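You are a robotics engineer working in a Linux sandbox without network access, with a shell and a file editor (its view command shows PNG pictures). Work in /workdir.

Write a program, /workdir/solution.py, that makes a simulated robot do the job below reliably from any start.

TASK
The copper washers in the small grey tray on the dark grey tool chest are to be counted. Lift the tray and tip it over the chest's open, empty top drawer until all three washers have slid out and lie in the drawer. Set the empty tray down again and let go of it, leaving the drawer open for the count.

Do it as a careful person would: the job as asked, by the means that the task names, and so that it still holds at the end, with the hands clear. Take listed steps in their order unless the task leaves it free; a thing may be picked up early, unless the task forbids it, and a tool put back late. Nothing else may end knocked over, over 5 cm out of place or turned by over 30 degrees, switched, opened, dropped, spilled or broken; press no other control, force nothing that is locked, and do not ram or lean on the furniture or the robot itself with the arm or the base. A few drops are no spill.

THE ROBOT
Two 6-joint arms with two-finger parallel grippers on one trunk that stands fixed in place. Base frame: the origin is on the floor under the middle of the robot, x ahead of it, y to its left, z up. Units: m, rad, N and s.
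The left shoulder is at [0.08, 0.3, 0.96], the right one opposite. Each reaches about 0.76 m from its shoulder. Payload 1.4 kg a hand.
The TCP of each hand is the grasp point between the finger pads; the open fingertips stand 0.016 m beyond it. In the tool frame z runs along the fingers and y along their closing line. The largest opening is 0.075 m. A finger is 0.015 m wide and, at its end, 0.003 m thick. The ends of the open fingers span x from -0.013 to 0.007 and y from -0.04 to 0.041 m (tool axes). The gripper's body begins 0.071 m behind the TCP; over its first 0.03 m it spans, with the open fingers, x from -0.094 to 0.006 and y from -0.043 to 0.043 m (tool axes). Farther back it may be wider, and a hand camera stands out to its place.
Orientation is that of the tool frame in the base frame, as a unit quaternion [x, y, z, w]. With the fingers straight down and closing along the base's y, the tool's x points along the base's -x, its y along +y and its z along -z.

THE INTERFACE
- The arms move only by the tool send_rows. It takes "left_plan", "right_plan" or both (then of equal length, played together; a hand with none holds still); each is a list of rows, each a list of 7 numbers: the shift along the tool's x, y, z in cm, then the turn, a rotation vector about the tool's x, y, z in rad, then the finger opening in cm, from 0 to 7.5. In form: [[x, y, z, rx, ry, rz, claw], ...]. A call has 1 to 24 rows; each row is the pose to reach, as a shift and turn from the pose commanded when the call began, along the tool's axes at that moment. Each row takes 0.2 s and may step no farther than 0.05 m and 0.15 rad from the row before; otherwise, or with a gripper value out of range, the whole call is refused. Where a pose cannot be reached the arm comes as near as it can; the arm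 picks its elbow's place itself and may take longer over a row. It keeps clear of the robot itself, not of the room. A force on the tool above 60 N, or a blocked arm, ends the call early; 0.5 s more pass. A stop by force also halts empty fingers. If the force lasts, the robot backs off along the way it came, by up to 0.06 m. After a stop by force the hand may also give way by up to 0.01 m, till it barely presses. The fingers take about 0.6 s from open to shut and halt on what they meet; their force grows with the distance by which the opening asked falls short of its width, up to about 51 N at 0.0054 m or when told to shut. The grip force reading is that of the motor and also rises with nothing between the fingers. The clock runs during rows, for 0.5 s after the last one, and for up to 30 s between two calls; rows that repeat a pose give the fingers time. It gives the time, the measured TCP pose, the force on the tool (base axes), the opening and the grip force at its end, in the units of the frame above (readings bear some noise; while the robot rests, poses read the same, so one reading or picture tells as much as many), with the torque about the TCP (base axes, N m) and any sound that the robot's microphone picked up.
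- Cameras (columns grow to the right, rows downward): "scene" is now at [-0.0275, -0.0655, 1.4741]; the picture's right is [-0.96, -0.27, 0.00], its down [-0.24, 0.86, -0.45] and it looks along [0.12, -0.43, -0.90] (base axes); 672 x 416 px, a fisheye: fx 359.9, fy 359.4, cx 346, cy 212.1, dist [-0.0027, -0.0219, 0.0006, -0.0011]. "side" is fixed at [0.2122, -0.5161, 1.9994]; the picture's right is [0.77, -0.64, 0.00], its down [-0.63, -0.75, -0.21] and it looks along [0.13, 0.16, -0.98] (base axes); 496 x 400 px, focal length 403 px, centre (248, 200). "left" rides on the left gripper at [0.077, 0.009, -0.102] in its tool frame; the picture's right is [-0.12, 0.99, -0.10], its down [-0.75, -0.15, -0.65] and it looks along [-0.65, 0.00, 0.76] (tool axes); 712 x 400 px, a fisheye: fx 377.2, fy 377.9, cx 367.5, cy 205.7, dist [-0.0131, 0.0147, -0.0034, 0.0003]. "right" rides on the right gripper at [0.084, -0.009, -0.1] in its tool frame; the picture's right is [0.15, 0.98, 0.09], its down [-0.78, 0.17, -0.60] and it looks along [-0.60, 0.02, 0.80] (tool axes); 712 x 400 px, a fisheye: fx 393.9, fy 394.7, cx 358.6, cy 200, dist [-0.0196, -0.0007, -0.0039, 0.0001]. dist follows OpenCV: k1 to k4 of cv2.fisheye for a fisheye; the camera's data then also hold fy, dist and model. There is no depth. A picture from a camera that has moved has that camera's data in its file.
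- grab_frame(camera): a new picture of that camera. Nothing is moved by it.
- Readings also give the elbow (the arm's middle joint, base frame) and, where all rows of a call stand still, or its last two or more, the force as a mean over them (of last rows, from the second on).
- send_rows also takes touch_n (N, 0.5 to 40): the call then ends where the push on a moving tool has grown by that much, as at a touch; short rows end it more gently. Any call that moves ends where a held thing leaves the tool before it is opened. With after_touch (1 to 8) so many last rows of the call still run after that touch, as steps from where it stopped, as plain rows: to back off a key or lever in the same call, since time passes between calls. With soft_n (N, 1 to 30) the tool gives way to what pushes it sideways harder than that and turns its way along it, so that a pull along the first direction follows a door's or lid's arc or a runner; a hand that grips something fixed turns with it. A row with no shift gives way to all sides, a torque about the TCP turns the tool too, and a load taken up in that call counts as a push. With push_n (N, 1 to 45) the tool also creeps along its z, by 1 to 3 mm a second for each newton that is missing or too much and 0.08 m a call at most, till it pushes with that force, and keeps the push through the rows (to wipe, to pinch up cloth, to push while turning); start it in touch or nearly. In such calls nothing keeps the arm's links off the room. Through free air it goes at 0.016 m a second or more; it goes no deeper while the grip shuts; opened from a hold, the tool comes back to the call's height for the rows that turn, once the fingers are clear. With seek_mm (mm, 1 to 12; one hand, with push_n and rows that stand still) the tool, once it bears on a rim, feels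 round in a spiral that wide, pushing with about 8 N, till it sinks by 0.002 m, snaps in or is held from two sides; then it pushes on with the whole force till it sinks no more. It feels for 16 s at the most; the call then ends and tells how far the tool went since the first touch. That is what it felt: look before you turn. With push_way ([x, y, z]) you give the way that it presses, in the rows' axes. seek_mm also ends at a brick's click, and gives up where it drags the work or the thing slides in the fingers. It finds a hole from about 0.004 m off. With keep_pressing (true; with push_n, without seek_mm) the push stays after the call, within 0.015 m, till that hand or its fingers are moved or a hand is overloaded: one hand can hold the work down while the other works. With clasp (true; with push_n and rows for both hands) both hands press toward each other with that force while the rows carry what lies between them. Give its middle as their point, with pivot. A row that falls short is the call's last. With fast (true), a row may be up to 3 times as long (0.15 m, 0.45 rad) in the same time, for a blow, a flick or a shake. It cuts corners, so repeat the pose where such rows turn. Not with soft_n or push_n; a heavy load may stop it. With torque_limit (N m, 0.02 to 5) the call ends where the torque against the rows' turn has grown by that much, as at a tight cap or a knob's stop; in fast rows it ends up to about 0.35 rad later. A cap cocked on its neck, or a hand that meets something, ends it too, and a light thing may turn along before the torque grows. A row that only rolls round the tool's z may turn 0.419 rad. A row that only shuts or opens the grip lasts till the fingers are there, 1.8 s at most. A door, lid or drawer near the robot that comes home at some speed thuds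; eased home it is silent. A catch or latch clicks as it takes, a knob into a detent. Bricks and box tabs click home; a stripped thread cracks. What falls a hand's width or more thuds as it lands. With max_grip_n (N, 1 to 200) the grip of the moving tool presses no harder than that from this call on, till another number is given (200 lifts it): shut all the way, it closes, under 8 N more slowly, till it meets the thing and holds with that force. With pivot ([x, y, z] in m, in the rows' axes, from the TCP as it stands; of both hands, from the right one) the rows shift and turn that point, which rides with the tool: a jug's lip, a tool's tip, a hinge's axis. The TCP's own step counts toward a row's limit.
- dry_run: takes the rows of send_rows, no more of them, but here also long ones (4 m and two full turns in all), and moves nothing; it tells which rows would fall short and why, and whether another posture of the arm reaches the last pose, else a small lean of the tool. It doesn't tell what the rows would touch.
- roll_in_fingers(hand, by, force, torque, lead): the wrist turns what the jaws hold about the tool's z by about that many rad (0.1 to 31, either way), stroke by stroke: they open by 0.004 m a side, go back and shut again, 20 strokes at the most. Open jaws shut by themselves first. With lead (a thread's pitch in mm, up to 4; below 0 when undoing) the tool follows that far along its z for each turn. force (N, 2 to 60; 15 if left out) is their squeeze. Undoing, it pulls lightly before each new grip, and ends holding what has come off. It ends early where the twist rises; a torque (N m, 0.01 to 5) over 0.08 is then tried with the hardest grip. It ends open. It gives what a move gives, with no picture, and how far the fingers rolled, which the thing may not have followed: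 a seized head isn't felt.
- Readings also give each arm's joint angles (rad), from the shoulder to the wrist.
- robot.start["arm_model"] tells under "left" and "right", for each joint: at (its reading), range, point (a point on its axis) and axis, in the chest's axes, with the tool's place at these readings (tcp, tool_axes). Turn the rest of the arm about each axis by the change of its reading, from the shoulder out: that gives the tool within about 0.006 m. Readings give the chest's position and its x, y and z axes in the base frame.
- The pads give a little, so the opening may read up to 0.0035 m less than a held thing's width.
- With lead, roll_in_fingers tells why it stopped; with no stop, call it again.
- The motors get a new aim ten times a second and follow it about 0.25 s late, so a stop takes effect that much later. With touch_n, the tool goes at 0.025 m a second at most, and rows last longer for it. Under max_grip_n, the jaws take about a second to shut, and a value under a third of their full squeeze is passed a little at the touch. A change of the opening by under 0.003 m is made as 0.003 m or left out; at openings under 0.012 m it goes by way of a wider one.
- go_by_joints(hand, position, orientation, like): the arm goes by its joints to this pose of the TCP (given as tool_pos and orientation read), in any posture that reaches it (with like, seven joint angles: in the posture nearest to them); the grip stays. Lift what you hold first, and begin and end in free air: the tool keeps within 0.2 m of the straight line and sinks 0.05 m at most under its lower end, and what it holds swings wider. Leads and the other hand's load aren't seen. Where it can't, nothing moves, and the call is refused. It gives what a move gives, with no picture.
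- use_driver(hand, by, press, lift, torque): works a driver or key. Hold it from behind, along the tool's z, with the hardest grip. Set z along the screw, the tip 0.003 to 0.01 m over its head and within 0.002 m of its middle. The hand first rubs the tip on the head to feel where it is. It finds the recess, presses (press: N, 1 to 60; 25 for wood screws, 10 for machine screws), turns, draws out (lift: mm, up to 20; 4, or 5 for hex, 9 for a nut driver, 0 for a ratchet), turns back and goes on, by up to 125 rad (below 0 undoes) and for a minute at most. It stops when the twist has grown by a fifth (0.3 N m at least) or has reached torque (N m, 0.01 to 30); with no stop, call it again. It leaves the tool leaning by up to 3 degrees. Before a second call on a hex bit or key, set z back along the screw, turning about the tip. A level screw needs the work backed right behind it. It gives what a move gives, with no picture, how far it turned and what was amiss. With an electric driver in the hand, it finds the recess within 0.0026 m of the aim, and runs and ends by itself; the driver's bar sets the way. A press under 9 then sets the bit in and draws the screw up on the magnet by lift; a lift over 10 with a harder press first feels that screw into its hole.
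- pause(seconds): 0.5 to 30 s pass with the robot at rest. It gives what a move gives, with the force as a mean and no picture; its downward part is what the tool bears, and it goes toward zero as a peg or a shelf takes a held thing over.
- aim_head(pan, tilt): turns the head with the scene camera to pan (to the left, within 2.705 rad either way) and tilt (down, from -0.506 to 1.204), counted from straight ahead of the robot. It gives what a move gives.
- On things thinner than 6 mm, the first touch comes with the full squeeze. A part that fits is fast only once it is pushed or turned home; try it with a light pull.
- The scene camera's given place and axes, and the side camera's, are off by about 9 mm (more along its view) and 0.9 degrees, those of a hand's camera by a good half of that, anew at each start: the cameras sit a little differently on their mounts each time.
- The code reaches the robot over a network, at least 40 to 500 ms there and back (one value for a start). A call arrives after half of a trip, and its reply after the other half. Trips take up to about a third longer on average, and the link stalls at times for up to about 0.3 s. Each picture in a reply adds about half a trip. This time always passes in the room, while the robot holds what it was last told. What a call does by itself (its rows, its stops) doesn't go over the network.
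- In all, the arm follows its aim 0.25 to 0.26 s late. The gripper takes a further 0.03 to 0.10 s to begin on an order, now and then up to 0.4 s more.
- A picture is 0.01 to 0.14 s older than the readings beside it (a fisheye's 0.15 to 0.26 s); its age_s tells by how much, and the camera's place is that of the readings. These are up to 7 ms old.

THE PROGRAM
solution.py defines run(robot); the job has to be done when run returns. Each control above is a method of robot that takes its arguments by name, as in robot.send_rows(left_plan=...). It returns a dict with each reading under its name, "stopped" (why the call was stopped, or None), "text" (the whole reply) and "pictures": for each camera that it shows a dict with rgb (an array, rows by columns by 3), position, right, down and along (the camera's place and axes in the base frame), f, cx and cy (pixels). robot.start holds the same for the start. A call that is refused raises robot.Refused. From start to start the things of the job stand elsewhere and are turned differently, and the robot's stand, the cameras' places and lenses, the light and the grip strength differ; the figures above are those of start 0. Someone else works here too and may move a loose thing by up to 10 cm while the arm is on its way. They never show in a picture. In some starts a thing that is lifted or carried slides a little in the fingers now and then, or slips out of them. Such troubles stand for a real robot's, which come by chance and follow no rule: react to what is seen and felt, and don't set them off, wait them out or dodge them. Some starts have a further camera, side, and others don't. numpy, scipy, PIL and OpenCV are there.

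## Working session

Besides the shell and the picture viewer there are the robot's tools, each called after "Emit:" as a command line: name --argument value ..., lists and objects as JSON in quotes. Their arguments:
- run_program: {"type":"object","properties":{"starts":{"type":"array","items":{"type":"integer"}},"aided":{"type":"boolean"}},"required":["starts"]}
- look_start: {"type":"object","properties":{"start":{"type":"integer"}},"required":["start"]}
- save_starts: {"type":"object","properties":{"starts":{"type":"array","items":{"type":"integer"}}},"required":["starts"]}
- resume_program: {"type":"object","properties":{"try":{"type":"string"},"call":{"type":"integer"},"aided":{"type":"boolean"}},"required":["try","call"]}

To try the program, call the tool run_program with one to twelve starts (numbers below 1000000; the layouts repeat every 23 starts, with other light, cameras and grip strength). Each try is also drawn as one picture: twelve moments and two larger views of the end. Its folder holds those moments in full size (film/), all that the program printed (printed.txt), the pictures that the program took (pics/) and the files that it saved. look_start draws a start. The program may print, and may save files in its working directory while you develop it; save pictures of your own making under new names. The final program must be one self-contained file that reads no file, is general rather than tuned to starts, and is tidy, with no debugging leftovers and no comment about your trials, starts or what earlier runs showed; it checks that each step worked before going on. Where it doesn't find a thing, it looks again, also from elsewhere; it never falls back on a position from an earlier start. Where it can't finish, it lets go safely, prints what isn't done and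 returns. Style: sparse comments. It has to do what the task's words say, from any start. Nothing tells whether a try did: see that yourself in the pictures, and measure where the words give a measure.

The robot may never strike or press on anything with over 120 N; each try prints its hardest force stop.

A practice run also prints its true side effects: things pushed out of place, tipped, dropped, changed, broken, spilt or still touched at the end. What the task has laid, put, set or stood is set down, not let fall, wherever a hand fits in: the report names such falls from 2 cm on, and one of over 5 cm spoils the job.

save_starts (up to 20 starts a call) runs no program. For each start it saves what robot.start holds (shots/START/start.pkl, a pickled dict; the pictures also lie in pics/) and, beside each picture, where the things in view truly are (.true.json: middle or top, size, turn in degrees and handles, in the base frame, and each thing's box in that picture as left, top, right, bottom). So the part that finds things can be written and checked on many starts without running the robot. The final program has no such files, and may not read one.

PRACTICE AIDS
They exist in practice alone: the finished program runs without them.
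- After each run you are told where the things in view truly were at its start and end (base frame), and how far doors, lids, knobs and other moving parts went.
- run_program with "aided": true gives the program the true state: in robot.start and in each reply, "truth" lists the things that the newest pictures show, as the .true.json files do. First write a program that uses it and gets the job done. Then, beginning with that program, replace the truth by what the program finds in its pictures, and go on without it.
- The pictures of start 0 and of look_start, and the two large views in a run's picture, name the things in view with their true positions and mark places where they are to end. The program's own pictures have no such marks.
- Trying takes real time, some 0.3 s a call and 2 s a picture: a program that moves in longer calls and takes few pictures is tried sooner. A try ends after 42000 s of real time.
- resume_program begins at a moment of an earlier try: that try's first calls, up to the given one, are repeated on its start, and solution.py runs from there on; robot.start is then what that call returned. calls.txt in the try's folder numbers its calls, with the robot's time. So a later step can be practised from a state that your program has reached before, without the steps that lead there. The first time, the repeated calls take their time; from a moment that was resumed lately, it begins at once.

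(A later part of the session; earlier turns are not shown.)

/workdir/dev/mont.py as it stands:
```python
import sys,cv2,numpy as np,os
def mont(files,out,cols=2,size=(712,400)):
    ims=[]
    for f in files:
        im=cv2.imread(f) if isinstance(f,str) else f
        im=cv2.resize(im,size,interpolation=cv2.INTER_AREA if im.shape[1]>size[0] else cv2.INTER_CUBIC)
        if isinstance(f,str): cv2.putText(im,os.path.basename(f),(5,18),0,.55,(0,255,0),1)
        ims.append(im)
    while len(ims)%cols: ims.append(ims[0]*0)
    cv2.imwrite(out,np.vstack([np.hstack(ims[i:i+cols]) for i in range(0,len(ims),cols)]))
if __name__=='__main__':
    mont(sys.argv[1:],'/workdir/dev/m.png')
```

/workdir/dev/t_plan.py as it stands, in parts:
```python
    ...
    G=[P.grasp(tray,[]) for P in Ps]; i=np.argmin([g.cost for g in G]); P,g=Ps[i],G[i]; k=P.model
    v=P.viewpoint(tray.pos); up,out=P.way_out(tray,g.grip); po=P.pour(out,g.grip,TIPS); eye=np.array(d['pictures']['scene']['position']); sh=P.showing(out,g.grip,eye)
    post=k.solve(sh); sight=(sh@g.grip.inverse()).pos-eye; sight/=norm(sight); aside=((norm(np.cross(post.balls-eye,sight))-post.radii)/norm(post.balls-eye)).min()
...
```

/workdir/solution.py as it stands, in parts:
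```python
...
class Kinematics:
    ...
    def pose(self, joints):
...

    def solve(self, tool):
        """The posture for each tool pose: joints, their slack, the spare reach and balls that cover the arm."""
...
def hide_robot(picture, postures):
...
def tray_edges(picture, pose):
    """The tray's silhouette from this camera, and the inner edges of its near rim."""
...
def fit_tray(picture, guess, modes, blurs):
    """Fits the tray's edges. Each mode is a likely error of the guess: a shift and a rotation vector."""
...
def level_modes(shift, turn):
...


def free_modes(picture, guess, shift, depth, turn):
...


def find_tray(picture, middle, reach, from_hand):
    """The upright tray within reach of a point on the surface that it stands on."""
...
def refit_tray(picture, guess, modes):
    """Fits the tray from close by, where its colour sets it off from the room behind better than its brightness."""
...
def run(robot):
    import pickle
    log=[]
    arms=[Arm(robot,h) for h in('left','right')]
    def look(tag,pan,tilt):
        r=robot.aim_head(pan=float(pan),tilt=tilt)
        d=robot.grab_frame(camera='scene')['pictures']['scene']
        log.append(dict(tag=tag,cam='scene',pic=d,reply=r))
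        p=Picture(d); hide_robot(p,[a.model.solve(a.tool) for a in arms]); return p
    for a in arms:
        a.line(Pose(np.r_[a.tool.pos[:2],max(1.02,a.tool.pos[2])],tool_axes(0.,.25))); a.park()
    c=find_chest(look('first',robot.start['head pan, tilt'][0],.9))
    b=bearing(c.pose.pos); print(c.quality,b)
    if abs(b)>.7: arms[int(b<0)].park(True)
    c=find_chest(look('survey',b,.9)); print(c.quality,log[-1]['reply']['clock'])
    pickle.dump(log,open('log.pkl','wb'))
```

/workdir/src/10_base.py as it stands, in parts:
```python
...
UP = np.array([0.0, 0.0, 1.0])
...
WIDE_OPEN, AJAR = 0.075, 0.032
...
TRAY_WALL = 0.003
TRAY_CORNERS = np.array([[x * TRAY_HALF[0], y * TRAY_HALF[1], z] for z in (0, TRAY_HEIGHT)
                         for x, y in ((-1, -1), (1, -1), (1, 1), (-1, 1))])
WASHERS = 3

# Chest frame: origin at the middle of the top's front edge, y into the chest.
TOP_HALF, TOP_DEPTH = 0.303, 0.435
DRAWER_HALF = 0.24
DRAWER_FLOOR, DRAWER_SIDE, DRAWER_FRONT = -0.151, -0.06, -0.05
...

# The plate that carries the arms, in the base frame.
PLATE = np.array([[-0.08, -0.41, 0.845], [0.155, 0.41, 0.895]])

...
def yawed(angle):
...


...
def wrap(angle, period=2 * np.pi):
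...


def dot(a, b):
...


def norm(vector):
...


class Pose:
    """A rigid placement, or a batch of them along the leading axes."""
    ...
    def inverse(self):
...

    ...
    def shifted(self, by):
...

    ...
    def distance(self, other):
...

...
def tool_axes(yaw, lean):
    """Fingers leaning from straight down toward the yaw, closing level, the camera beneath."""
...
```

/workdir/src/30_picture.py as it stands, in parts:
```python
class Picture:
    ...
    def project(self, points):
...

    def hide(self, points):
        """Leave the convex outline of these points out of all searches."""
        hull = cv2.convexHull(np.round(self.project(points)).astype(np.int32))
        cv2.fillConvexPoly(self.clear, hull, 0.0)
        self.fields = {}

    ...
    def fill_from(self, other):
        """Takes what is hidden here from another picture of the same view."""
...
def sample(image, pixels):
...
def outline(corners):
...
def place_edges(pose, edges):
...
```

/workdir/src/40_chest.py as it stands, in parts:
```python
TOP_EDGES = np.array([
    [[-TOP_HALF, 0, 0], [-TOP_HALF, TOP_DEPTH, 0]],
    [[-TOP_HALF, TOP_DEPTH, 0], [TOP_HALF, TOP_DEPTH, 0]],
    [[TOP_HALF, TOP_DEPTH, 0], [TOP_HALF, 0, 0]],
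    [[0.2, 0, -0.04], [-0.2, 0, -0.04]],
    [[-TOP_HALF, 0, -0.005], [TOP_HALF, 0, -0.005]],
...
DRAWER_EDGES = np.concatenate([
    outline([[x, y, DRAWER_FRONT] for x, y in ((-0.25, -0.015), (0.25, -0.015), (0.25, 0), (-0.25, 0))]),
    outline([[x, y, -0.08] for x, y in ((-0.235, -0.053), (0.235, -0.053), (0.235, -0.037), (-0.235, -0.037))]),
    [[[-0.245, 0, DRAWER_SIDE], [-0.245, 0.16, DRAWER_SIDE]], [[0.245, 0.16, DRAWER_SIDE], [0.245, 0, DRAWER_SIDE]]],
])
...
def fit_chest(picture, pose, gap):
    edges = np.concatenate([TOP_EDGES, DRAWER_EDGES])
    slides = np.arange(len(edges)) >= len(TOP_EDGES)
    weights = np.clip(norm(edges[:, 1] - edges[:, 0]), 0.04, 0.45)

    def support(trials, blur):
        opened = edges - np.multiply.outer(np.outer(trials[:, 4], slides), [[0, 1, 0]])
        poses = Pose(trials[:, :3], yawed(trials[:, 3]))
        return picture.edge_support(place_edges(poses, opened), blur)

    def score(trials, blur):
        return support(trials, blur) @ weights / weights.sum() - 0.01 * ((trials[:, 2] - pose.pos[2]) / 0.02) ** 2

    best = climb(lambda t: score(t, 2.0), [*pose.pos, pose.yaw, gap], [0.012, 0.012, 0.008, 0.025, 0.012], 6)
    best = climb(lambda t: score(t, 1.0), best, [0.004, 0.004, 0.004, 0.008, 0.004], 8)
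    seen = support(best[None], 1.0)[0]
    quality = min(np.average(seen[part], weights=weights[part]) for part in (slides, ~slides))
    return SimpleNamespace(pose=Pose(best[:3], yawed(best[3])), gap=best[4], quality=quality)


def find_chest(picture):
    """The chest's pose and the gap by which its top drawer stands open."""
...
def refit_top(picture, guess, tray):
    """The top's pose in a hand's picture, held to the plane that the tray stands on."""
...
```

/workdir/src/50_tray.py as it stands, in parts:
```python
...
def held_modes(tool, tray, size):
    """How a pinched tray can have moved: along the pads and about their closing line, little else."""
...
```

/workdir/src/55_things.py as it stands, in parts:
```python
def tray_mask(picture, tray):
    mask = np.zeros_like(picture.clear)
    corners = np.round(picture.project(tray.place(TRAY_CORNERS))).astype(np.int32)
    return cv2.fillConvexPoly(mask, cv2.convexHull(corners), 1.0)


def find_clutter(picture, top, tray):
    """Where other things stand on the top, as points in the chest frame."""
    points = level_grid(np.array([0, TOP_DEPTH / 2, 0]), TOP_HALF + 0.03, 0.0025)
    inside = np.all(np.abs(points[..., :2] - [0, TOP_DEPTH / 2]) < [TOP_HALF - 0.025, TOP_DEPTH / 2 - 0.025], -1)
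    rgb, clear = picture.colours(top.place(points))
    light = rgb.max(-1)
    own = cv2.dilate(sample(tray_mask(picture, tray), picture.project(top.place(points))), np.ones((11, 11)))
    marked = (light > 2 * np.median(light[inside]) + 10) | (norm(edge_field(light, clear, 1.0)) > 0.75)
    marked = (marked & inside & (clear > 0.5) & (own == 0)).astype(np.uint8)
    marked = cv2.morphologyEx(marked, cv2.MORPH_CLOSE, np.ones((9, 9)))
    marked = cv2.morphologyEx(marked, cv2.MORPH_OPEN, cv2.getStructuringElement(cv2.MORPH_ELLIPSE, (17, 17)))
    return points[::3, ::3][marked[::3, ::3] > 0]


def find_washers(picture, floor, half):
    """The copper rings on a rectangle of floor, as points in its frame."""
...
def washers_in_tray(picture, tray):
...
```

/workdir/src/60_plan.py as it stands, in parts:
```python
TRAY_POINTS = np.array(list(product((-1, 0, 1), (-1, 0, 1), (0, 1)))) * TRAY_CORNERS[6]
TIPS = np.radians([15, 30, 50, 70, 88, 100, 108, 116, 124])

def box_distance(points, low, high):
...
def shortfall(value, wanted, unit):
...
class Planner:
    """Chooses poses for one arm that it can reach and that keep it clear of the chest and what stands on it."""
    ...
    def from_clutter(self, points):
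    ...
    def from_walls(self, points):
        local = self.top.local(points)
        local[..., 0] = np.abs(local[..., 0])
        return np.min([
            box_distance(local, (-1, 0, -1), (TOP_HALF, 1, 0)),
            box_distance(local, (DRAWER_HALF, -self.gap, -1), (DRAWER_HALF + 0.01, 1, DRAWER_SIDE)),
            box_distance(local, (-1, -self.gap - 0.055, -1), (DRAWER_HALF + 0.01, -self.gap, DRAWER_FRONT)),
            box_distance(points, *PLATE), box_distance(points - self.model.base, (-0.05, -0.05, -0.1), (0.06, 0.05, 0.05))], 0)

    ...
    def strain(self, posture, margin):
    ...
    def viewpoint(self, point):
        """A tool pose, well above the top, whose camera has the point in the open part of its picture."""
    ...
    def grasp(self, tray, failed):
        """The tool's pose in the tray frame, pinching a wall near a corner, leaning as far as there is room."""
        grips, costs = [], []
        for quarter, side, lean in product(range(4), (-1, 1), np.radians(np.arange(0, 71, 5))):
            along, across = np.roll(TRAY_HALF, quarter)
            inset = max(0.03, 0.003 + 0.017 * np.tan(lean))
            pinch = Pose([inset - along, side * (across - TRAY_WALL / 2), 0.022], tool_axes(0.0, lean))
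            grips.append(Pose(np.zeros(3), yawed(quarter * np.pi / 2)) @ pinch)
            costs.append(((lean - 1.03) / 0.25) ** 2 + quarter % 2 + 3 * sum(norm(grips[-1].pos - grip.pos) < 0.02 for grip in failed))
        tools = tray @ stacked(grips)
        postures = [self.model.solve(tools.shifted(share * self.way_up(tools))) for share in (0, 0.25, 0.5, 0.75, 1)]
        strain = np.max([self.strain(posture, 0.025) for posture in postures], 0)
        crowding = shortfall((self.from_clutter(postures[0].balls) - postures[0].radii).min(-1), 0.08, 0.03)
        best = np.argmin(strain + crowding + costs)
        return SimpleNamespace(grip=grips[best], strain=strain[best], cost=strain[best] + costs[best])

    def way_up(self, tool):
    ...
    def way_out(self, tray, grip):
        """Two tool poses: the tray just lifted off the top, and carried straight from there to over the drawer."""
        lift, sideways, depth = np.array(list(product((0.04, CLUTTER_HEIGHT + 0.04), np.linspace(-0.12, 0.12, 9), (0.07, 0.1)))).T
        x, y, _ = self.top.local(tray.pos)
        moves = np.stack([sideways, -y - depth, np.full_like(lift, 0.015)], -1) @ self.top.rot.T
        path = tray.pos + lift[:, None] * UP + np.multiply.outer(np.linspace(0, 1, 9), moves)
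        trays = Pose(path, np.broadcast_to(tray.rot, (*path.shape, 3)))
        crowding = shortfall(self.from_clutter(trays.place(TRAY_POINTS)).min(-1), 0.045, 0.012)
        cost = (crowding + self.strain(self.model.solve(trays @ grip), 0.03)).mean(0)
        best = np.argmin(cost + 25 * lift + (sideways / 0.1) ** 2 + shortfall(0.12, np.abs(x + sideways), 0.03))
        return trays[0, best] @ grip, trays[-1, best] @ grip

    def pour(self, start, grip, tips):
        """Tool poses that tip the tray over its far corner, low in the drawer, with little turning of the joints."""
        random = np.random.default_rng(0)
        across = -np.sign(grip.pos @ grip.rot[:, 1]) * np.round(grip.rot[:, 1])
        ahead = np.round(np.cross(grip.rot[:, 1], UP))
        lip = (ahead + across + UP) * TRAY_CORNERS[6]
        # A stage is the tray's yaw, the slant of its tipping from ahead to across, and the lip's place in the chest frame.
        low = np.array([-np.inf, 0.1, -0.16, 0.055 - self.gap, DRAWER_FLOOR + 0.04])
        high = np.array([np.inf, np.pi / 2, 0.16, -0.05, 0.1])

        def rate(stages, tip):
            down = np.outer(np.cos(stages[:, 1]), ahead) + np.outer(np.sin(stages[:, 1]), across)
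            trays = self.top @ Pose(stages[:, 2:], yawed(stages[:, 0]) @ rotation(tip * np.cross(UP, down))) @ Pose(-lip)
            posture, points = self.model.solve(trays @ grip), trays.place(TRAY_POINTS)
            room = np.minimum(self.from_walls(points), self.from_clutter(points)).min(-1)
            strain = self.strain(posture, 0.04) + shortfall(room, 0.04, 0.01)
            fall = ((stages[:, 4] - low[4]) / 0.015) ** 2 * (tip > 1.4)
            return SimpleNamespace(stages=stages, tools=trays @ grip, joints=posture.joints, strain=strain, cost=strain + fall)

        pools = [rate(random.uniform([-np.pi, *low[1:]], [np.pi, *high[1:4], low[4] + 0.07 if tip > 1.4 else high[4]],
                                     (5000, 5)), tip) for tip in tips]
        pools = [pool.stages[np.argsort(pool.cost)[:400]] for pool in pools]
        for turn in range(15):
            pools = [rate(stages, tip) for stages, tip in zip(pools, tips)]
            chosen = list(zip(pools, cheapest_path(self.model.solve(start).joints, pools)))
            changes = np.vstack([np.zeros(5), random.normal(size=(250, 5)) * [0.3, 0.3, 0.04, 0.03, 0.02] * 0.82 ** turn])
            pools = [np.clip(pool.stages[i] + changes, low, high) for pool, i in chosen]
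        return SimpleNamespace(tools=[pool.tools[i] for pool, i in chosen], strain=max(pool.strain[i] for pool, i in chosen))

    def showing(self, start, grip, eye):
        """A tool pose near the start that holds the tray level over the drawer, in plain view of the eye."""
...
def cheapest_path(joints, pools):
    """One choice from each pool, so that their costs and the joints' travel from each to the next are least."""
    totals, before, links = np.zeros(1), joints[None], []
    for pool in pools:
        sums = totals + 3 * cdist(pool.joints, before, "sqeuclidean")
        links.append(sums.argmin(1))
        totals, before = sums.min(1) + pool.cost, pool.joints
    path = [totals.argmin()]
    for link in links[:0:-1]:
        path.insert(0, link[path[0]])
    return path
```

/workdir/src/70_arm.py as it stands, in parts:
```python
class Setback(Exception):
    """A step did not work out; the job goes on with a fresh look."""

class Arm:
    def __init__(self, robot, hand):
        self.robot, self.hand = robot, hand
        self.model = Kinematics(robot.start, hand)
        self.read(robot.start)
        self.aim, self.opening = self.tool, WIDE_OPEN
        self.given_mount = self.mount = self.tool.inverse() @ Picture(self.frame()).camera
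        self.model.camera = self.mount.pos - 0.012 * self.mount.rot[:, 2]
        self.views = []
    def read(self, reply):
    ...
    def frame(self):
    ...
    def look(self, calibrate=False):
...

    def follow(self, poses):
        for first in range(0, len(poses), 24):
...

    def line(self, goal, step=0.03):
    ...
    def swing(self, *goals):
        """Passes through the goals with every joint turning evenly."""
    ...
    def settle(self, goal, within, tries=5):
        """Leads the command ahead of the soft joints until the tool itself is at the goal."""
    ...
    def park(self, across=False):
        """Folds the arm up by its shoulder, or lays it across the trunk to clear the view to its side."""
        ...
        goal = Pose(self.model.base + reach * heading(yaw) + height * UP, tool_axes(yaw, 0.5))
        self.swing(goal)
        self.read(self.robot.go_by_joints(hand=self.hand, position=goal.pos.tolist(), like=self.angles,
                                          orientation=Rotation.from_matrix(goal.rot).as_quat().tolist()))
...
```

```bash
cd /workdir; python - <<'E'
p='/workdir/src/60_plan.py'; s=open(p).read()
s=s.replace("product((-1, 0, 1), (-1, 0, 1), (0, 1)))) * TRAY_CORNERS[6]","product((-1, 0, 1), (-1, 0, 1), (0, 1)))) * TRAY_CORNERS[6]")
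s=s.replace("TRAY_POINTS = np.array(list(product((-1, 0, 1), (-1, 0, 1), (0, 1)))) * TRAY_CORNERS[6]",
 "TRAY_POINTS = np.concatenate([np.linspace(*edge, 3, endpoint=False)\n                              for edge in (*outline(TRAY_CORNERS[:4]), *outline(TRAY_CORNERS[4:]))])")
s=s.replace("[15, 30, 50, 70, 88, 100, 108, 116, 124]","[12, 25, 40, 55, 70, 88, 100, 108, 116, 124]")
s=s.replace("side * (across - TRAY_WALL / 2), 0.022], tool_axes","side * (across - TRAY_WALL / 2), height], tool_axes")
s=s.replace("            pinch = Pose(","            height = 0.009 + 0.016 * np.cos(lean) + 0.005 * np.sin(lean)\n            pinch = Pose(")
s=s.replace("""            box_distance(points, *PLATE), box_distance(points - self.model.base, (-0.05, -0.05, -0.1), (0.06, 0.05, 0.05))], 0)""",
"""            *[box_distance(points * [1, np.sign(self.model.base[1]), 1], *box) for box in (PLATE, SHOULDER, IDLE_ARM)]], 0)""")
s=s.replace("np.full_like(lift, 0.015)","np.full_like(lift, 0.01)")
s=s.replace("shortfall(room, 0.04, 0.01)\n            fall = ((stages[:, 4] - low[4]) / 0.015) ** 2 * (tip > 1.4)",
 "shortfall(room, 0.05, 0.015)\n            miss = (stages[:, 2:] - [0, -self.gap / 2, low[4]]) / [0.2, 0.1, 0.015] * (tip > 1.4)")
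s=s.replace("strain=strain, cost=strain + fall)","strain=strain,\n                                   cost=strain + dot(miss, miss))")
s=s.replace("""            chosen = list(zip(pools, cheapest_path(self.model.solve(start).joints, pools)))""","""            path, cost = cheapest_path(self.model.solve(start).joints, pools)
            chosen = list(zip(pools, path))""")
s=s.replace("for pool, i in chosen], strain=max(pool.strain[i] for pool, i in chosen))","for pool, i in chosen], cost=cost,\n                               strain=max(pool.strain[i] for pool, i in chosen))")
s=s.replace("    return path\n","    return path, totals.min()\n")
s=s.replace('''    def pour(self, start''','''    def place(self, home, grip):
        """A free place on the top that this grip reaches, as near to the tray's old pose as can be."""
        x, y, turn = np.array(list(product(*[np.linspace(-0.2, 0.2, 21)] * 2, np.radians(np.arange(0, 360, 15))))).T
        shifts = np.stack([x, y, np.full_like(x, self.top.pos[2] - home.pos[2])], -1) @ self.top.rot.T
        trays = Pose(home.pos + shifts, yawed(home.yaw + turn))
        local = self.top.local(trays.pos)
        inside = np.minimum(local[:, 1], TOP_HALF - np.abs(local[:, 0]))
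        crowding = shortfall(self.from_clutter(trays.place(TRAY_POINTS)).min(-1), 0.035, 0.01)
        return trays[np.argmin(self.strain(self.model.solve(trays @ grip), 0.025) + crowding + shortfall(inside, 0.075, 0.01)
                               + norm(shifts) / 0.02 + np.abs(wrap(turn, np.pi)) / 0.2)]

    def pour(self, start''')
open(p,'w').write(s)
p='/workdir/src/10_base.py'; s=open(p).read()
s=s.replace("""# The plate that carries the arms, in the base frame.
PLATE = np.array([[-0.08, -0.41, 0.845], [0.155, 0.41, 0.895]])""","""# Boxes round the parts of the robot that its left arm could meet; mirrored for the right arm.
PLATE = (-0.08, -0.41, 0.845), (0.155, 0.41, 0.895)
SHOULDER = (0.01, 0.25, 0.86), (0.12, 0.35, 1.01)
IDLE_ARM = (-0.1, -0.5, 0.95), (0.38, -0.25, 1.35)""")
s=s.replace("WASHERS = 3\n","WASHERS = 3\nATTEMPTS = 8\n")
open(p,'w').write(s)
p='/workdir/src/70_arm.py'; s=open(p).read()
s=s.replace("""        self.swing(goal)
        self.read(""","""        if max(self.aim.distance(goal)) < 1e-6:
            return
        self.swing(goal)
        self.read(""")
s=s.replace('''    def follow(self, poses):''','''    def levelling(self, tray):
        """The turn about the wrist that corrects the readings, given a tray that truly stands level."""
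        wrist = self.tool.place([self.model.wrist])[0]
        return Pose(wrist, yawed(tray.yaw) @ tray.rot.T) @ Pose(-wrist)

    def follow(self, poses):''')
open(p,'w').write(s)
E
cat > src/80_job.py <<'E'
class Job:
    def __init__(self, robot):
        self.robot = robot
        self.arms = [Arm(robot, hand) for hand in ("left", "right")]
        self.arm = self.arms[0]
        self.chest = self.clutter = self.planner = self.grip = self.home = None
        self.scene_error = np.zeros(3)
        self.skew = Pose(np.zeros(3))  # from true poses on the top to the arm's readings
        self.way_back, self.failed_grips = [], []
        self.emptied, self.put_down = False, True

    def glance(self):
        picture = Picture(self.robot.grab_frame(camera="scene")["pictures"]["scene"])
        hide_robot(picture, [arm.model.solve(arm.tool) for arm in self.arms])
        return picture

    def overview(self, pan):
        """The head's view past the parked arms; to either side it takes two postures of the arm there."""
        for arm in self.arms:
            arm.park()
        self.robot.aim_head(pan=pan, tilt=0.9)
        self.robot.pause(seconds=0.5)
        picture = self.glance()
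        if abs(pan) > 0.5:
            arm = self.arms[pan < 0]
            arm.park(across=True)
            picture, first = self.glance(), picture
            picture.fill_from(first)
            arm.park()
        return picture

    def survey(self):
        """A picture of the chest, which is searched for all round if it isn't known yet."""
        if self.chest:
            return self.overview(self.chest.pan)
        facing = self.robot.start["head pan, tilt"][0]
        found = []
        for pan in [*sorted((0.0, 1.15, -1.15), key=lambda pan: abs(pan - facing)), 0.6, -0.6, 1.8, -1.8]:
            picture = self.overview(pan)
            chest = find_chest(picture)
            note("chest", pan, chest.quality, chest.pose.pos, np.degrees(chest.pose.yaw), chest.gap, pic=picture, edges=place_edges(chest.pose, np.concatenate([TOP_EDGES, DRAWER_EDGES - [0, chest.gap, 0]])))  #DBG
            chest.pan, chest.quality = pan, chest.quality + 0.1 * bool(spot_tray(picture, chest))
            found.append(chest)
            if chest.quality > 0.33:
                self.chest = chest
                return picture
        best = max(found, key=lambda chest: chest.quality)
        if best.quality < 0.24:
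            raise Stuck("the chest with its open drawer is nowhere to be seen")
        self.chest = best
        return self.overview(best.pan)

    def planner_for(self, arm):
        return Planner(arm.model, self.chest.pose.shifted(-self.scene_error), self.chest.gap, self.clutter)

    def choose_arm(self, tray):
        planners = [self.planner_for(arm) for arm in self.arms]
        grasps = [planner.grasp(tray, self.failed_grips) for planner in planners]
        costs = np.array([grasp.cost for grasp in grasps])
        if np.ptp(costs) < 5:
            costs += [planner.pour(tray @ grasp.grip, grasp.grip, TIPS).cost for planner, grasp in zip(planners, grasps)]
        self.arm, self.planner = self.arms[costs.argmin()], planners[costs.argmin()]

    def on_top(self, tray):
        return tray.pos[2] > self.chest.pose.pos[2] + DRAWER_FLOOR / 2

    def sight(self, point):
        """Looks for the tray round a point with the hand's camera."""
        self.arm.opening = WIDE_OPEN
        self.arm.swing(self.planner.viewpoint(point))
        picture = self.arm.look(calibrate=True)
        tray = find_tray(picture, point, 0.15, from_hand=True)[0]
        note("sight", tray.quality, tray.pos, np.degrees([tray.yaw, tray.tilt]), washers_in_tray(picture, tray), pic=picture, tray=tray)  #DBG
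        if tray.quality < 0.72:
            return None
        if washers_in_tray(picture, tray):
            self.emptied = False
        return SimpleNamespace(picture=picture, read=tray, true=self.arm.levelling(tray) @ tray)

    def find(self):
        picture = self.survey()
        spotted = spot_tray(picture, self.chest)
        self.clutter = find_clutter(picture, self.chest.pose, spotted)
        note("spotted", spotted and (spotted.quality, self.chest.pose.local(spotted.pos)), pic=picture, tray=spotted, points=self.chest.pose.place(self.clutter))  #DBG
        if spotted:
            expected = spotted.shifted(-self.scene_error)
            self.choose_arm(expected)
            tray = self.sight(expected.pos)
            if tray:
                self.register(tray, spotted)
                return tray
        else:
            self.arm = min(self.arms, key=lambda arm: norm(arm.model.base - self.chest.pose.pos))
            self.planner = self.planner_for(self.arm)
        for (y, z), x in product(((0.1, 0), (-self.chest.gap / 2, DRAWER_FLOOR)), (0.12, -0.1)):
            tray = self.sight(self.planner.top.place([(x, y, z)])[0])
            if tray:
                return tray
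        raise Setback("the tray is not to be seen on the chest or in the drawer")

    def register(self, tray, spotted):
        """Corrects the head's estimate of the chest by the hand's closer view."""
        error = spotted.pos - tray.true.pos
        if norm(error[:2]) > 0.06 or abs(wrap(spotted.yaw - tray.true.yaw, np.pi)) > 0.25:
            raise Setback("the tray is no longer where it was first seen")
        if self.on_top(spotted):
            top = refit_top(tray.picture, self.chest.pose.shifted(tray.read.pos - spotted.pos + error / 2), tray.read)
            note("top", top.quality, error, self.chest.pose.pos - (tray.true @ tray.read.inverse() @ top.pose).pos)  #DBG
            if top.quality > 0.33:
                error[:2] = (self.chest.pose.pos - (tray.true @ tray.read.inverse() @ top.pose).pos)[:2]
            self.scene_error = error
            self.planner = self.planner_for(self.arm)

    def close_look(self, tray, calibrate):
        picture = self.arm.look(calibrate)
        seen = refit_tray(picture, tray, free_modes(picture, tray, 0.007, 0.007, 0.015))
        note("close", seen.quality, 1000 * seen.local(self.arm.tool.pos), 1000 * (seen.pos - tray.pos), pic=picture, tray=seen)  #DBG
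        if seen.quality < 0.45 or norm(seen.pos - tray.pos) > 0.035:
            raise Setback("the tray is no longer under the hand")
        return seen

    def pick_up(self, found):
        arm, tray = self.arm, found.read
        grasp = self.planner.grasp(found.true, self.failed_grips)
        note("grasp", arm.hand, grasp.strain, 1000 * grasp.grip.pos, 180 - np.degrees(grasp.grip.tilt))  #DBG
        if grasp.strain > 25:
            raise Setback("the tray is out of reach")
        grip = grasp.grip
        arm.opening = AJAR
        arm.swing((tray @ grip).shifted(self.planner.way_up(found.true @ grip)))
        for height, within in ((0.042, 0.005), (0.0, 0.002)):
            arm.settle((tray @ grip).shifted(height * UP), within)
            tray = self.close_look(tray, calibrate=height > 0)
            arm.settle((tray @ grip).shifted(height * UP), 0.004, tries=3)
        miss = tray.local(arm.tool.pos) - grip.pos
        arm.grip(0)
        note("shut", arm.gap, 1000 * miss)  #DBG
        if not arm.holding or arm.gap > 0.005:
            self.failed_grips.append(grip)
            arm.grip(AJAR)
            raise Setback("the fingers did not close on the tray's wall")
        self.grip = grip.shifted(miss - grip.rot[:, 1] * (miss @ grip.rot[:, 1]))
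        self.put_down = False
        skew = arm.tool @ (found.true @ self.grip).inverse()
        if self.on_top(found.true):
            self.skew, self.home = skew, self.home or found.true
            lifted, out = self.planner.way_out(found.true, self.grip)
            arm.settle(skew @ lifted, 0.008, tries=3)
            self.check_grip()
            arm.line(arm.aim.shifted(out.pos - lifted.pos), 0.025)
        else:
            arm.settle(arm.tool.shifted(self.planner.way_up(arm.tool)), 0.01, tries=2)

    def check_grip(self):
        """Sees whether the tray has slid in the fingers, and takes its new place if so."""
        picture = self.arm.look()
        tray = self.arm.tool @ self.grip.inverse()
        fits = [refit_tray(picture, tray, held_modes(self.arm.tool, tray, size)) for size in (1, 3)]
        seen = fits[int(fits[1].quality > fits[0].quality + 0.08)]
        note("held", [f.quality for f in fits], 1000 * seen.local(self.arm.tool.pos), 180 - np.degrees((seen.inverse() @ self.arm.tool).tilt), pic=picture, tray=seen)  #DBG
        if seen.quality > 0.45:
            self.grip = seen.inverse() @ self.arm.tool

    def pour(self):
        arm = self.arm
        for tips in (TIPS, np.r_[TIPS, 2.35, 2.55]):
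            self.check_grip()
            start = arm.aim
            plan = self.planner.pour(start, self.grip, tips)
            note("pour", plan.strain, plan.cost)  #DBG
            if plan.strain > 12:
                self.failed_grips.append(self.grip)
                return
            self.way_back = [start, *plan.tools]
            gentle = int(np.searchsorted(tips, np.pi / 2))
            arm.swing(*plan.tools[:gentle])
            for tool in plan.tools[gentle:]:
                arm.swing(tool)
            arm.follow([arm.aim] * 2)
            note("tipped", pic=arm.look())  #DBG
            arm.swing(*self.way_back[-2::-1])
            self.way_back, self.emptied = [], True
            if not self.washers_left():
                return
            self.emptied = False

    def washers_left(self):
        """Shows the held tray to the head's camera."""
        self.arm.swing(self.planner.showing(self.arm.aim, self.grip, self.chest.eye))
        picture = self.glance()
        expected = (self.arm.tool @ self.grip.inverse()).shifted(self.scene_error)
        tray = fit_tray(picture, expected, level_modes(0.012, 0.06), (3.0, 1.5, 0.8))
        note("show", tray.quality, tray.pos - expected.pos, washers_in_tray(picture, tray), pic=picture, tray=tray)  #DBG
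        return tray.quality > 0.4 and washers_in_tray(picture, tray)

    def set_down(self):
        arm = self.arm
        self.check_grip()
        place = self.planner.place(self.home or self.planner.top, self.grip)
        lifted, out = self.planner.way_out(place, self.grip)
        arm.swing((self.skew @ out).shifted(0.01 * UP))
        arm.settle(self.skew @ out, 0.012, tries=2)
        arm.line(arm.aim.shifted((lifted.pos - out.pos) * [1, 1, 0]), 0.025)
        self.check_grip()
        goal = self.skew @ place @ self.grip
        arm.settle(Pose(np.r_[goal.pos[:2], max(arm.tool.pos[2] - 0.01, goal.pos[2] + 0.02)], goal.rot), 0.005, tries=2)
        arm.settle(goal.shifted(0.003 * UP), 0.004, tries=3)
        for _ in range(6):
            height = arm.tool.pos[2]
            arm.line(arm.aim.shifted(-0.012 * UP), 0.006)
            note("down", 1000 * (arm.tool.pos - goal.pos), 1000 * (arm.aim.pos - arm.tool.pos)[2])  #DBG
            if height - arm.tool.pos[2] < 0.003 and arm.tool.pos[2] - arm.aim.pos[2] > 0.012:
                break
        else:
            raise Setback("the tray did not come to rest on the top")
        arm.line(arm.aim.shifted(0.01 * UP))
        arm.grip(AJAR)
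        self.put_down = True
        self.back_off()
        tray = self.sight(place.pos)
        if not tray or not self.on_top(tray.true):
            raise Setback("the tray was not seen standing on the top")

    def back_off(self):
        """Brings the hand up into free air, by the way it came if it is down in the drawer."""
        arm, way = self.arm, self.way_back
        if way:
            nearest = np.argmin([sum(arm.tool.distance(tool)) for tool in way])
            arm.swing(*way[max(nearest - 1, 0)::-1])
            self.way_back = []
        if self.planner and arm.tool.pos[2] < self.planner.top.pos[2] + 0.09:
            arm.settle(arm.tool.shifted(self.planner.way_up(arm.tool)), 0.02, tries=2)

    def count(self):
        picture = self.overview(self.chest.pan)
        floor = self.chest.pose @ Pose([0, 0.04 - self.chest.gap / 2, DRAWER_FLOOR])
        washers = find_washers(picture, floor, [DRAWER_HALF, self.chest.gap / 2 + 0.04])
        note("count", washers, pic=picture, points=floor.place(np.reshape(washers, (-1, 3))))  #DBG
        return len(washers)

    def do(self):
        for arm in self.arms:
            arm.line(Pose(np.r_[arm.tool.pos[:2], max(arm.tool.pos[2], 1.02)], tool_axes(0.0, 0.25)))
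        for _ in range(ATTEMPTS):
            try:
                self.back_off()
                if not self.arm.holding:
                    tray = self.find()
                    if self.emptied and self.put_down and self.on_top(tray.true):
                        return
                    self.pick_up(tray)
                if not self.emptied:
                    self.pour()
                self.set_down()
                if self.emptied:
                    return
            except Setback as setback:
                print(f"Trying again: {setback}.")
        raise Stuck("too many attempts failed")

    def give_up(self):
        steps = [self.back_off, *[self.set_down] * self.arm.holding, lambda: self.arm.grip(AJAR), self.back_off, self.arm.park]
        for step in steps:
            try:
                step()
            except (Setback, self.robot.Refused) as trouble:
                print(f"While letting go: {trouble}.")


def run(robot):
    job = Job(robot)
    try:
        job.do()
        print(f"The tray stands empty on the chest; {job.count()} of {WASHERS} washers are in sight in the drawer.")
    except (Stuck, Setback, robot.Refused) as trouble:
        job.give_up()
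        undone = [text for text, done in (("tipping the washers out", job.emptied), ("setting the tray down", job.put_down))
                  if not done]
        print(f"Stopped because {trouble}. Not done: {', '.join(undone) or 'the last check'}.")
E
python - <<'E'
p='/workdir/src/70_arm.py'; s=open(p).read()
s=s.replace('''class Arm:''','''class Stuck(Exception):
    """The job cannot be finished."""


class Arm:''')
open(p,'w').write(s)
p='/workdir/src/55_things.py'; s=open(p).read()
a=s.index('def tray_mask'); b=s.index('def find_clutter')
s=s[:a]+'''def spot_tray(picture, chest):
    """The tray as the head sees it, on the top or in the drawer, or None."""
    areas = (((0, TOP_DEPTH / 2, 0), (TOP_HALF, TOP_DEPTH / 2 + 0.01)),
             ((0, 0.02 - chest.gap / 2, DRAWER_FLOOR), (DRAWER_HALF, chest.gap / 2 + 0.02)))
    fits = [fit for middle, half in areas for fit in find_tray(picture, chest.pose.place([middle])[0], 0.33, from_hand=False)
            if fit.quality > 0.68 and np.all(np.abs(chest.pose.local(fit.pos) - middle)[:2] < half)]
    return max(fits, key=lambda fit: fit.quality, default=None)


'''+s[b:]
s=s.replace('''    own = cv2.dilate(sample(tray_mask(picture, tray), picture.project(top.place(points))), np.ones((11, 11)))
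''','''    own = np.zeros_like(picture.clear)
    if tray:
        cv2.fillConvexPoly(own, picture.hull(tray.place(TRAY_CORNERS)), 1.0)
    own = cv2.dilate(sample(own, picture.project(top.place(points))), np.ones((11, 11)))
''')
open(p,'w').write(s)
p='/workdir/src/30_picture.py'; s=open(p).read()
s=s.replace('''    def hide(self, points):''','''    def hull(self, points):
        return cv2.convexHull(np.round(self.project(points)).astype(np.int32))

    def hide(self, points):''').replace('''        hull = cv2.convexHull(np.round(self.project(points)).astype(np.int32))
        cv2.fillConvexPoly(self.clear, hull, 0.0)''','''        cv2.fillConvexPoly(self.clear, self.hull(points), 0.0)''')
open(p,'w').write(s)
p='/workdir/src/40_chest.py'; s=open(p).read()
s=s.replace("gap=best[4], quality=quality)","gap=best[4], quality=quality, eye=picture.camera.pos)")
open(p,'w').write(s)
E
cat > dev/debug.py <<'E'
import pickle, traceback
_LOG, _NOTES, _STATE = [], [], {}
np.set_printoptions(precision=3, suppress=True, linewidth=200)
def _f(v):
    if isinstance(v, (list, tuple, np.ndarray)): return '[' + ' '.join(_f(x) for x in v) + ']'
    if isinstance(v, (float, np.floating)): return '%.3g' % v if abs(v) >= .1 else '%.3f' % v
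    return str(v)
def note(tag, *values, pic=None, tray=None, edges=None, points=None):
    _NOTES.append(f"{_STATE.get('calls', 0)} t{_STATE.get('clock', 0):.0f} {tag} " + ' '.join(map(_f, values)))
    if pic is None: return
    im = (255 * (np.clip(pic.rgb[..., ::-1], 0, 255) / 255) ** .7).astype(np.uint8).copy()
    if tray: edges = place_edges(tray, np.concatenate(tray_edges(pic, tray)))
    for a, b in ([] if edges is None else edges):
        cv2.polylines(im, [np.round(pic.project(np.linspace(a, b, 12)) * 16).astype(np.int32)], False, (0, 255, 0), 1, cv2.LINE_AA, 4)
    for p in ([] if points is None or not len(points) else pic.project(points)): cv2.circle(im, (int(round(p[0])), int(round(p[1]))), int(len(points) < 9), (0, 255, 255), -1)
    cv2.imwrite('n%02d_%s.jpg' % (len(_NOTES), tag), im)
    _LOG.append(dict(tag=tag, rgb=pic.rgb.astype(np.float16), clear=pic.clear > 0, camera=(pic.camera.pos, pic.camera.rot), focal=pic.focal, centre=pic.centre, dist=pic.dist, tray=tray and (tray.pos, tray.rot), reply=dict(_STATE)))
class _Spy:
    def __init__(self, robot): self.r = robot
    def __getattr__(self, name):
        f = getattr(self.r, name)
        if name in ('start', 'Refused'): return f
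        def g(**k):
            r = f(**k); _STATE['calls'] = _STATE.get('calls', 0) + 1
            _STATE.update({a: b for a, b in r.items() if a != 'pictures'})
            extra = [l for l in r['text'].split('\n') if any(w in l for w in ('short', 'reach', 'sound', 'heard', 'thud'))]
            if r['stopped'] or extra: note('!', name, r['stopped'], str(extra)[:300])
            return r
        return g
_run, _print = run, print
def print(*a): _print(*a); note('PRINT', *a)
def run(robot):
    try: _run(_Spy(robot))
    finally:
        pickle.dump(_LOG, open('notes.pkl', 'wb')); open('notes.txt', 'w').write('\n'.join(_NOTES) + '\n')
E
cat > dev/build.py <<'E'
import glob,sys
final='final' in sys.argv
parts=[open(f).read().strip('\n') for f in sorted(glob.glob('/workdir/src/*.py'))+([] if final else ['/workdir/dev/debug.py']+sys.argv[1:])]
s='\n\n\n'.join(parts)+'\n'
if final: s=''.join(l for l in s.splitlines(True) if '#DBG' not in l)
compile(s,'s','exec'); open('/workdir/solution.py','w').write(s)
E
python dev/build.py; cd dev; python t_plan.py | cut -c1-200 | sed -n '1,4p;9p;12p'
```

```text
0 R [-0.033 -0.049] 60 [   0.  5544.9] view 23 0.0 out [ 0.    -0.158  0.05 ] pour 0.0 [0.038 0.032 0.332 1.611] show 0.06 [0.049 0.046 0.417 1.01 ] 2.0
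1 L [-0.033 -0.049] 60 [   0. 5618.] view 23 0.0 out [ 0.    -0.165  0.05 ] pour 0.0 [0.048 0.028 0.292 1.512] show 0.04 [0.084 0.041 0.521 0.78 ] 2.0
2 R [-0.033 -0.049] 60 [ 0.  46.7] view 34 0.0 out [-0.    -0.166  0.05 ] pour 0.1 [0.04  0.029 0.378 1.776] show 0.07 [0.084 0.05  0.71  0.341] 2.0
3 L [-0.033 -0.049] 60 [0. 0.] view 34 0.0 out [-0.    -0.176  0.05 ] pour 0.6 [0.031 0.041 0.268 2.873] show 0.02 [0.029 0.05  0.628 0.278] 2.0
8 L [-0.033 -0.049] 60 [   0.  4198.6] view 17 0.0 out [-0.    -0.168  0.05 ] pour 0.2 [0.036 0.047 0.255 3.146] show 0.06 [0.087 0.05  0.526 0.229] 2.0
11 R [-0.026 -0.049] 65 [  0.  759.8] view 40 0.0 out [ 0.    -0.152  0.05 ] pour 4.6 [0.015 0.023 0.245 2.968] show 0.05 [0.071 0.04  0.582 1.119] 2.1
```

Emit:
run_program --starts '[46,48,54]'

```text
start 46: the program ran to its end; ended at 300 s after 209 calls; force stops 0; side effects: none; picture: runs/010_start46/film.png
truly, at the start (base frame, m): bolt tray middle [0.303, -0.782, 0.858], turned -90.0 degrees; grey chest first drawer inside top [0.324, -0.59, 0.692], turned -158.0 degrees; sealing washer middle [0.303, -0.762, 0.849], turned -90.0 degrees; sealing washer middle [0.321, -0.802, 0.849], turned -90.0 degrees; sealing washer middle [0.283, -0.802, 0.849], turned -90.0 degrees; grey chest first drawer middle [0.309, -0.552, 0.718], slid to 0.262 (shut 0.0, open 0.312)
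truly, at the end (base frame, m): bolt tray middle [0.303, -0.782, 0.858], turned -90.0 degrees; grey chest first drawer inside top [0.324, -0.59, 0.692], turned -158.0 degrees; sealing washer middle [0.303, -0.762, 0.849], turned -90.0 degrees; sealing washer middle [0.321, -0.802, 0.849], turned -90.0 degrees; sealing washer middle [0.283, -0.802, 0.849], turned -90.0 degrees; grey chest first drawer middle [0.309, -0.552, 0.718], slid to 0.262 (shut 0.0, open 0.312)
truly, parts that move: grey chest first drawer slides from 0 (shut) to 312 (open) mm: 262 at the start, 262 to 262 on the way, 262 at the end; grey chest second drawer slides from 0 (shut) to 312 (open) mm: 47.2 at the start, 47.2 to 47.2 on the way, 47.2 at the end
Trying again: the tray is not to be seen on the chest or in the drawer.
Trying again: the tray is not to be seen on the chest or in the drawer.
Trying again: the tray is not to be seen on the chest or in the drawer.
Trying again: the tray is not to be seen on the chest or in the drawer.
Trying again: the tray is not to be seen on the chest or in the drawer.
Trying again: the tray is not to be seen on the chest or in the drawer.
Trying again: the tray is not to be seen on the chest or in the drawer.
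Trying again: the tray is not to be seen on the chest or in the drawer.
Stopped because too many attempts failed. Not done: tipping the washers out.

start 48: the program ran to its end; ended at 87 s after 65 calls; force stops 0; side effects: none; picture: runs/010_start48/film.png
truly, at the start (base frame, m): bolt tray middle [0.681, -0.136, 0.853], turned -5.0 degrees; grey chest first drawer inside top [0.508, -0.113, 0.687], turned -73.0 degrees; sealing washer middle [0.661, -0.134, 0.844], turned -5.0 degrees; sealing washer middle [0.702, -0.119, 0.844], turned -5.0 degrees; sealing washer middle [0.699, -0.157, 0.844], turned -5.0 degrees; grey chest first drawer middle [0.469, -0.125, 0.713], slid to 0.2431 (shut 0.0, open 0.312); paste tin middle [0.614, 0.01, 0.898], turned -50.0 degrees; wax tub middle [0.755, 0.134, 0.883], turned 137.0 degrees; red chest first drawer middle [0.267, 0.72, 0.832], slid to 0.0 (shut 0.0, open 0.328)
truly, at the end (base frame, m): bolt tray middle [0.693, -0.128, 0.853], turned -9.0 degrees; grey chest first drawer inside top [0.508, -0.113, 0.687], turned -73.0 degrees; sealing washer middle [0.401, -0.109, 0.689], turned 72.0 degrees; sealing washer middle [0.436, -0.127, 0.689], turned -127.0 degrees; sealing washer middle [0.462, -0.091, 0.689], turned -125.0 degrees; red chest first drawer middle [0.267, 0.72, 0.832], slid to 0.0 (shut 0.0, open 0.328); rag tub middle [0.401, 0.791, 1.043], turned -30.0 degrees
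truly, parts that move: grey chest first drawer slides from 0 (shut) to 312 (open) mm: 243.1 at the start, 243.1 to 243.1 on the way, 243.1 at the end; red chest first drawer slides from 0 (shut) to 328 (open) mm: 0 at the start, 0 to 0 on the way, 0 at the end; grey chest second drawer slides from 0 (shut) to 312 (open) mm: 0 at the start, 0 to 0 on the way, 0 at the end; grey chest third drawer slides from 0 (shut) to 312 (open) mm: 0 at the start, 0 to 0 on the way, 0 at the end
The tray stands empty on the chest; 3 of 3 washers are in sight in the drawer.

start 54: the program ran to its end; ended at 118 s after 81 calls; force stops 0; side effects: none; picture: runs/010_start54/film.png
truly, at the start (base frame, m): bolt tray middle [0.346, 0.708, 0.859], turned 89.0 degrees; grey chest first drawer inside top [0.355, 0.493, 0.693], turned 21.0 degrees; sealing washer middle [0.345, 0.688, 0.849], turned 89.0 degrees; sealing washer middle [0.328, 0.728, 0.849], turned 89.0 degrees; sealing washer middle [0.366, 0.728, 0.849], turned 89.0 degrees; paste tin middle [0.092, 0.602, 0.904], turned 9.0 degrees; wax tub middle [0.068, 0.855, 0.889], turned 44.0 degrees; grey chest first drawer middle [0.37, 0.455, 0.718], slid to 0.2863 (shut 0.0, open 0.312)
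truly, at the end (base frame, m): bolt tray middle [0.349, 0.717, 0.859], turned 89.0 degrees; grey chest first drawer inside top [0.355, 0.493, 0.693], turned 21.0 degrees; sealing washer middle [0.281, 0.454, 0.696], turned 111.0 degrees; sealing washer middle [0.311, 0.468, 0.694], turned 151.0 degrees; sealing washer middle [0.26, 0.45, 0.694], turned 81.0 degrees; paste tin middle [0.092, 0.602, 0.904], turned 9.0 degrees; grey chest first drawer middle [0.37, 0.455, 0.718], slid to 0.2863 (shut 0.0, open 0.312)
truly, parts that move: grey chest first drawer slides from 0 (shut) to 312 (open) mm: 286.3 at the start, 286.3 to 286.3 on the way, 286.3 at the end; grey chest third drawer slides from 0 (shut) to 312 (open) mm: 0 at the start, 0 to 0 on the way, 0 at the end
The tray stands empty on the chest; 3 of 3 washers are in sight in the drawer.
```

```bash
cd /workdir; head -12 runs/010_start46/notes.txt; cat runs/010_start48/notes.txt runs/010_start54/notes.txt; cat > dev/mm.py <<'E'
import sys; sys.path.insert(0,'/workdir/dev')
from mont import mont
f=sys.argv[1:]; n=len(f)
mont(f,'/workdir/dev/m.png',*((1,(712,400)) if n==1 else (2,(640,380)) if n<=4 else (3,(470,275)) if n<=12 else (4,(380,220))))
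E
python dev/mm.py runs/010_start46/n0[1-4]*.jpg
```

```text
16 t21 chest -1.15 0.344 [0.363 -0.689 0.849] -157 0.249
16 t21 spotted [0.863 [0.085 0.095 0.000]]
19 t30 sight 0.683 [0.307 -0.767 0.832] [87.1 2.47] 3
22 t33 sight 0.683 [0.309 -0.767 0.832] [87.3 2.63] 3
25 t36 sight 0.513 [0.594 -0.645 0.815] [112 6.35] 0
28 t41 sight 0.214 [0.16 -0.669 0.696] [106 0.794] 0
31 t45 sight 0.321 [0.396 -0.466 0.745] [109 3.13] 0
31 t45 PRINT Trying again: the tray is not to be seen on the chest or in the drawer.
41 t61 spotted [0.866 [0.085 0.095 0.000]]
44 t65 sight 0.665 [0.307 -0.766 0.83] [86.8 2.68] 3
47 t68 sight 0.661 [0.309 -0.766 0.831] [87.2 2.75] 3
50 t72 sight 0.528 [0.594 -0.645 0.814] [112 7.19] 0
11 t11 chest 0.000 0.504 [0.578 -0.088 0.836] -72.6 0.234
11 t11 spotted [0.87 [0.078 0.103 0.000]]
14 t20 sight 0.919 [0.683 -0.129 0.837] [176 2.36] 3
14 t20 top 0.504 [0.016 0.009 0.001] [0.015 0.013 -0.003]
14 t20 grasp right 0.000 [32.6 48.5 21.3] 60
19 t26 close 0.789 [35.6 40.7 59] [1.62 -5.71 2]
24 t31 close 0.798 [35.3 47.5 20.8] [2.56 -1.27 0.026]
25 t33 shut 0.002 [2.72 -1.03 -0.568]
29 t36 held [0.839 0.843] [33.8 48.8 20.5] 60.9
32 t40 held [0.808 0.808] [32.7 49.3 20.6] 60.3
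32 t40 pour 0.024 2.31
40 t52 tipped 
44 t61 show 0.462 [-0.006 -0.012 0.000] 0
46 t62 held [0.801 0.826] [33.7 49 20] 59.7
50 t67 held [0.848 0.848] [34.6 49.2 19.7] 59.7
53 t71 down [4.27 2.52 1.68] -5.17
54 t72 down [11.2 4.12 2.48] -18
60 t79 sight 0.918 [0.695 -0.123 0.838] [171 2.29] 0
65 t87 count [[-0.033 -0.024 0.003] [-0.006 -0.060 0.003] [-0.033 -0.088 0.003]]
65 t87 PRINT The tray stands empty on the chest; 3 of 3 washers are in sight in the drawer.
11 t11 chest 0.000 0.013 [0.37 0.465 0.836] 21.3 0.133
19 t29 chest 1.15 0.568 [0.3 0.587 0.847] 20.9 0.27
19 t29 spotted [0.917 [0.087 0.1 0.000]]
22 t37 sight 0.836 [0.343 0.727 0.84] [88.5 4.24] 3
22 t37 top 0.248 [0.015 0.005 0.013] [0.006 -0.020 0.011]
22 t37 grasp left 0.000 [-32.6 -48.5 21.3] 60
27 t44 close 0.762 [-29.5 -50.5 41.7] [-2.97 -3.68 18.6]
33 t49 close 0.772 [-33 -49.1 19.6] [-1.46 -0.416 0.924]
34 t51 shut 0.002 [-0.411 -0.58 -1.77]
38 t54 held [0.792 0.792] [-31.8 -48.4 19.7] 60.2
41 t57 held [0.838 0.837] [-30.3 -49 21] 61.7
41 t57 pour 0.069 6.2
50 t72 tipped 
54 t83 show 0.100 [-0.017 -0.013 0.000] 0
56 t84 held [0.803 0.803] [-29.3 -49.6 21] 61.5
60 t88 held [0.821 0.821] [-31.1 -49.5 20.9] 61.6
64 t93 down [0.52 2.61 0.406] -6.44
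65 t94 down [0.42 6.61 0.706] -18.7
71 t101 sight 0.843 [0.349 0.74 0.852] [88.1 4.26] 0
81 t118 count [[-0.088 -0.015 0.003] [-0.036 -0.017 0.003] [-0.068 -0.151 0.003]]
81 t118 PRINT The tray stands empty on the chest; 3 of 3 washers are in sight in the drawer.
```

View /workdir/dev/m.png

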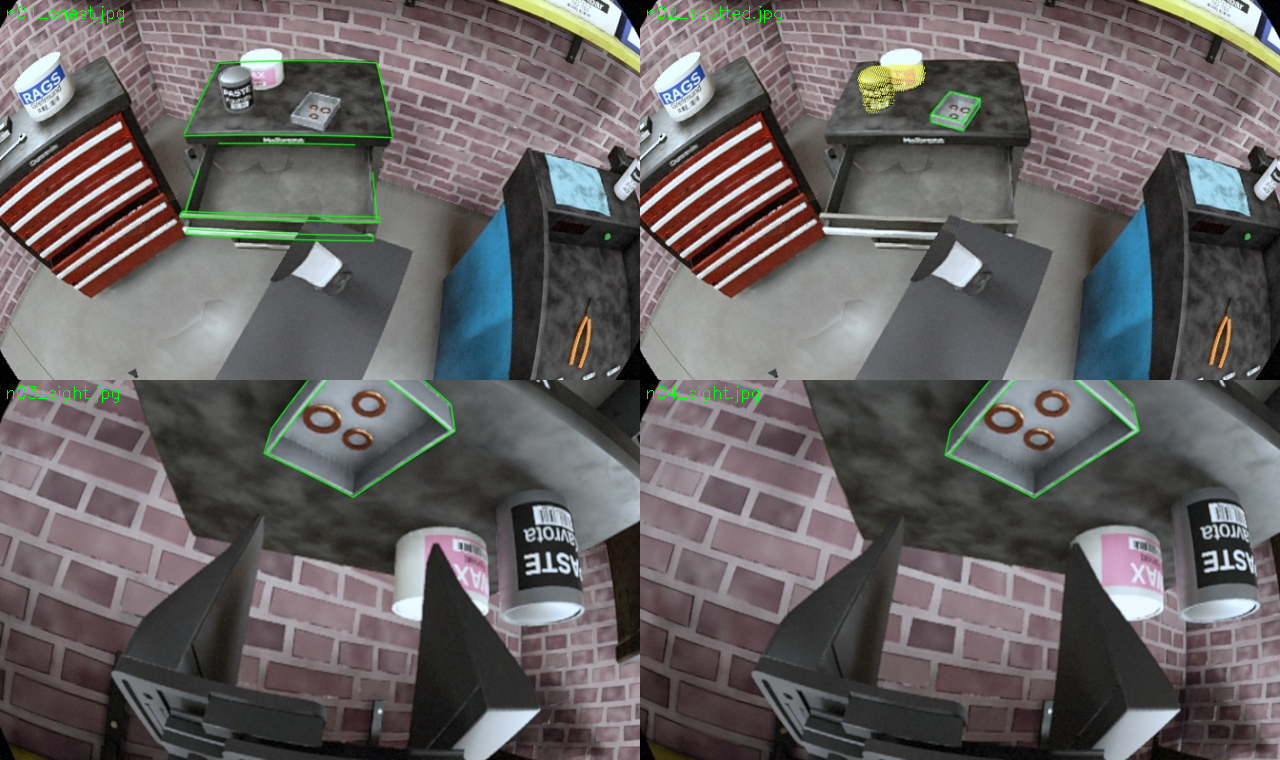

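```bash
cd /workdir; python dev/mm.py runs/010_start48/n*{sight,show,count}.jpg runs/010_start48/n06* runs/010_start54/n*{sight,show,count,tipped}.jpg runs/010_start54/n07*
```

```text
(no output)
```

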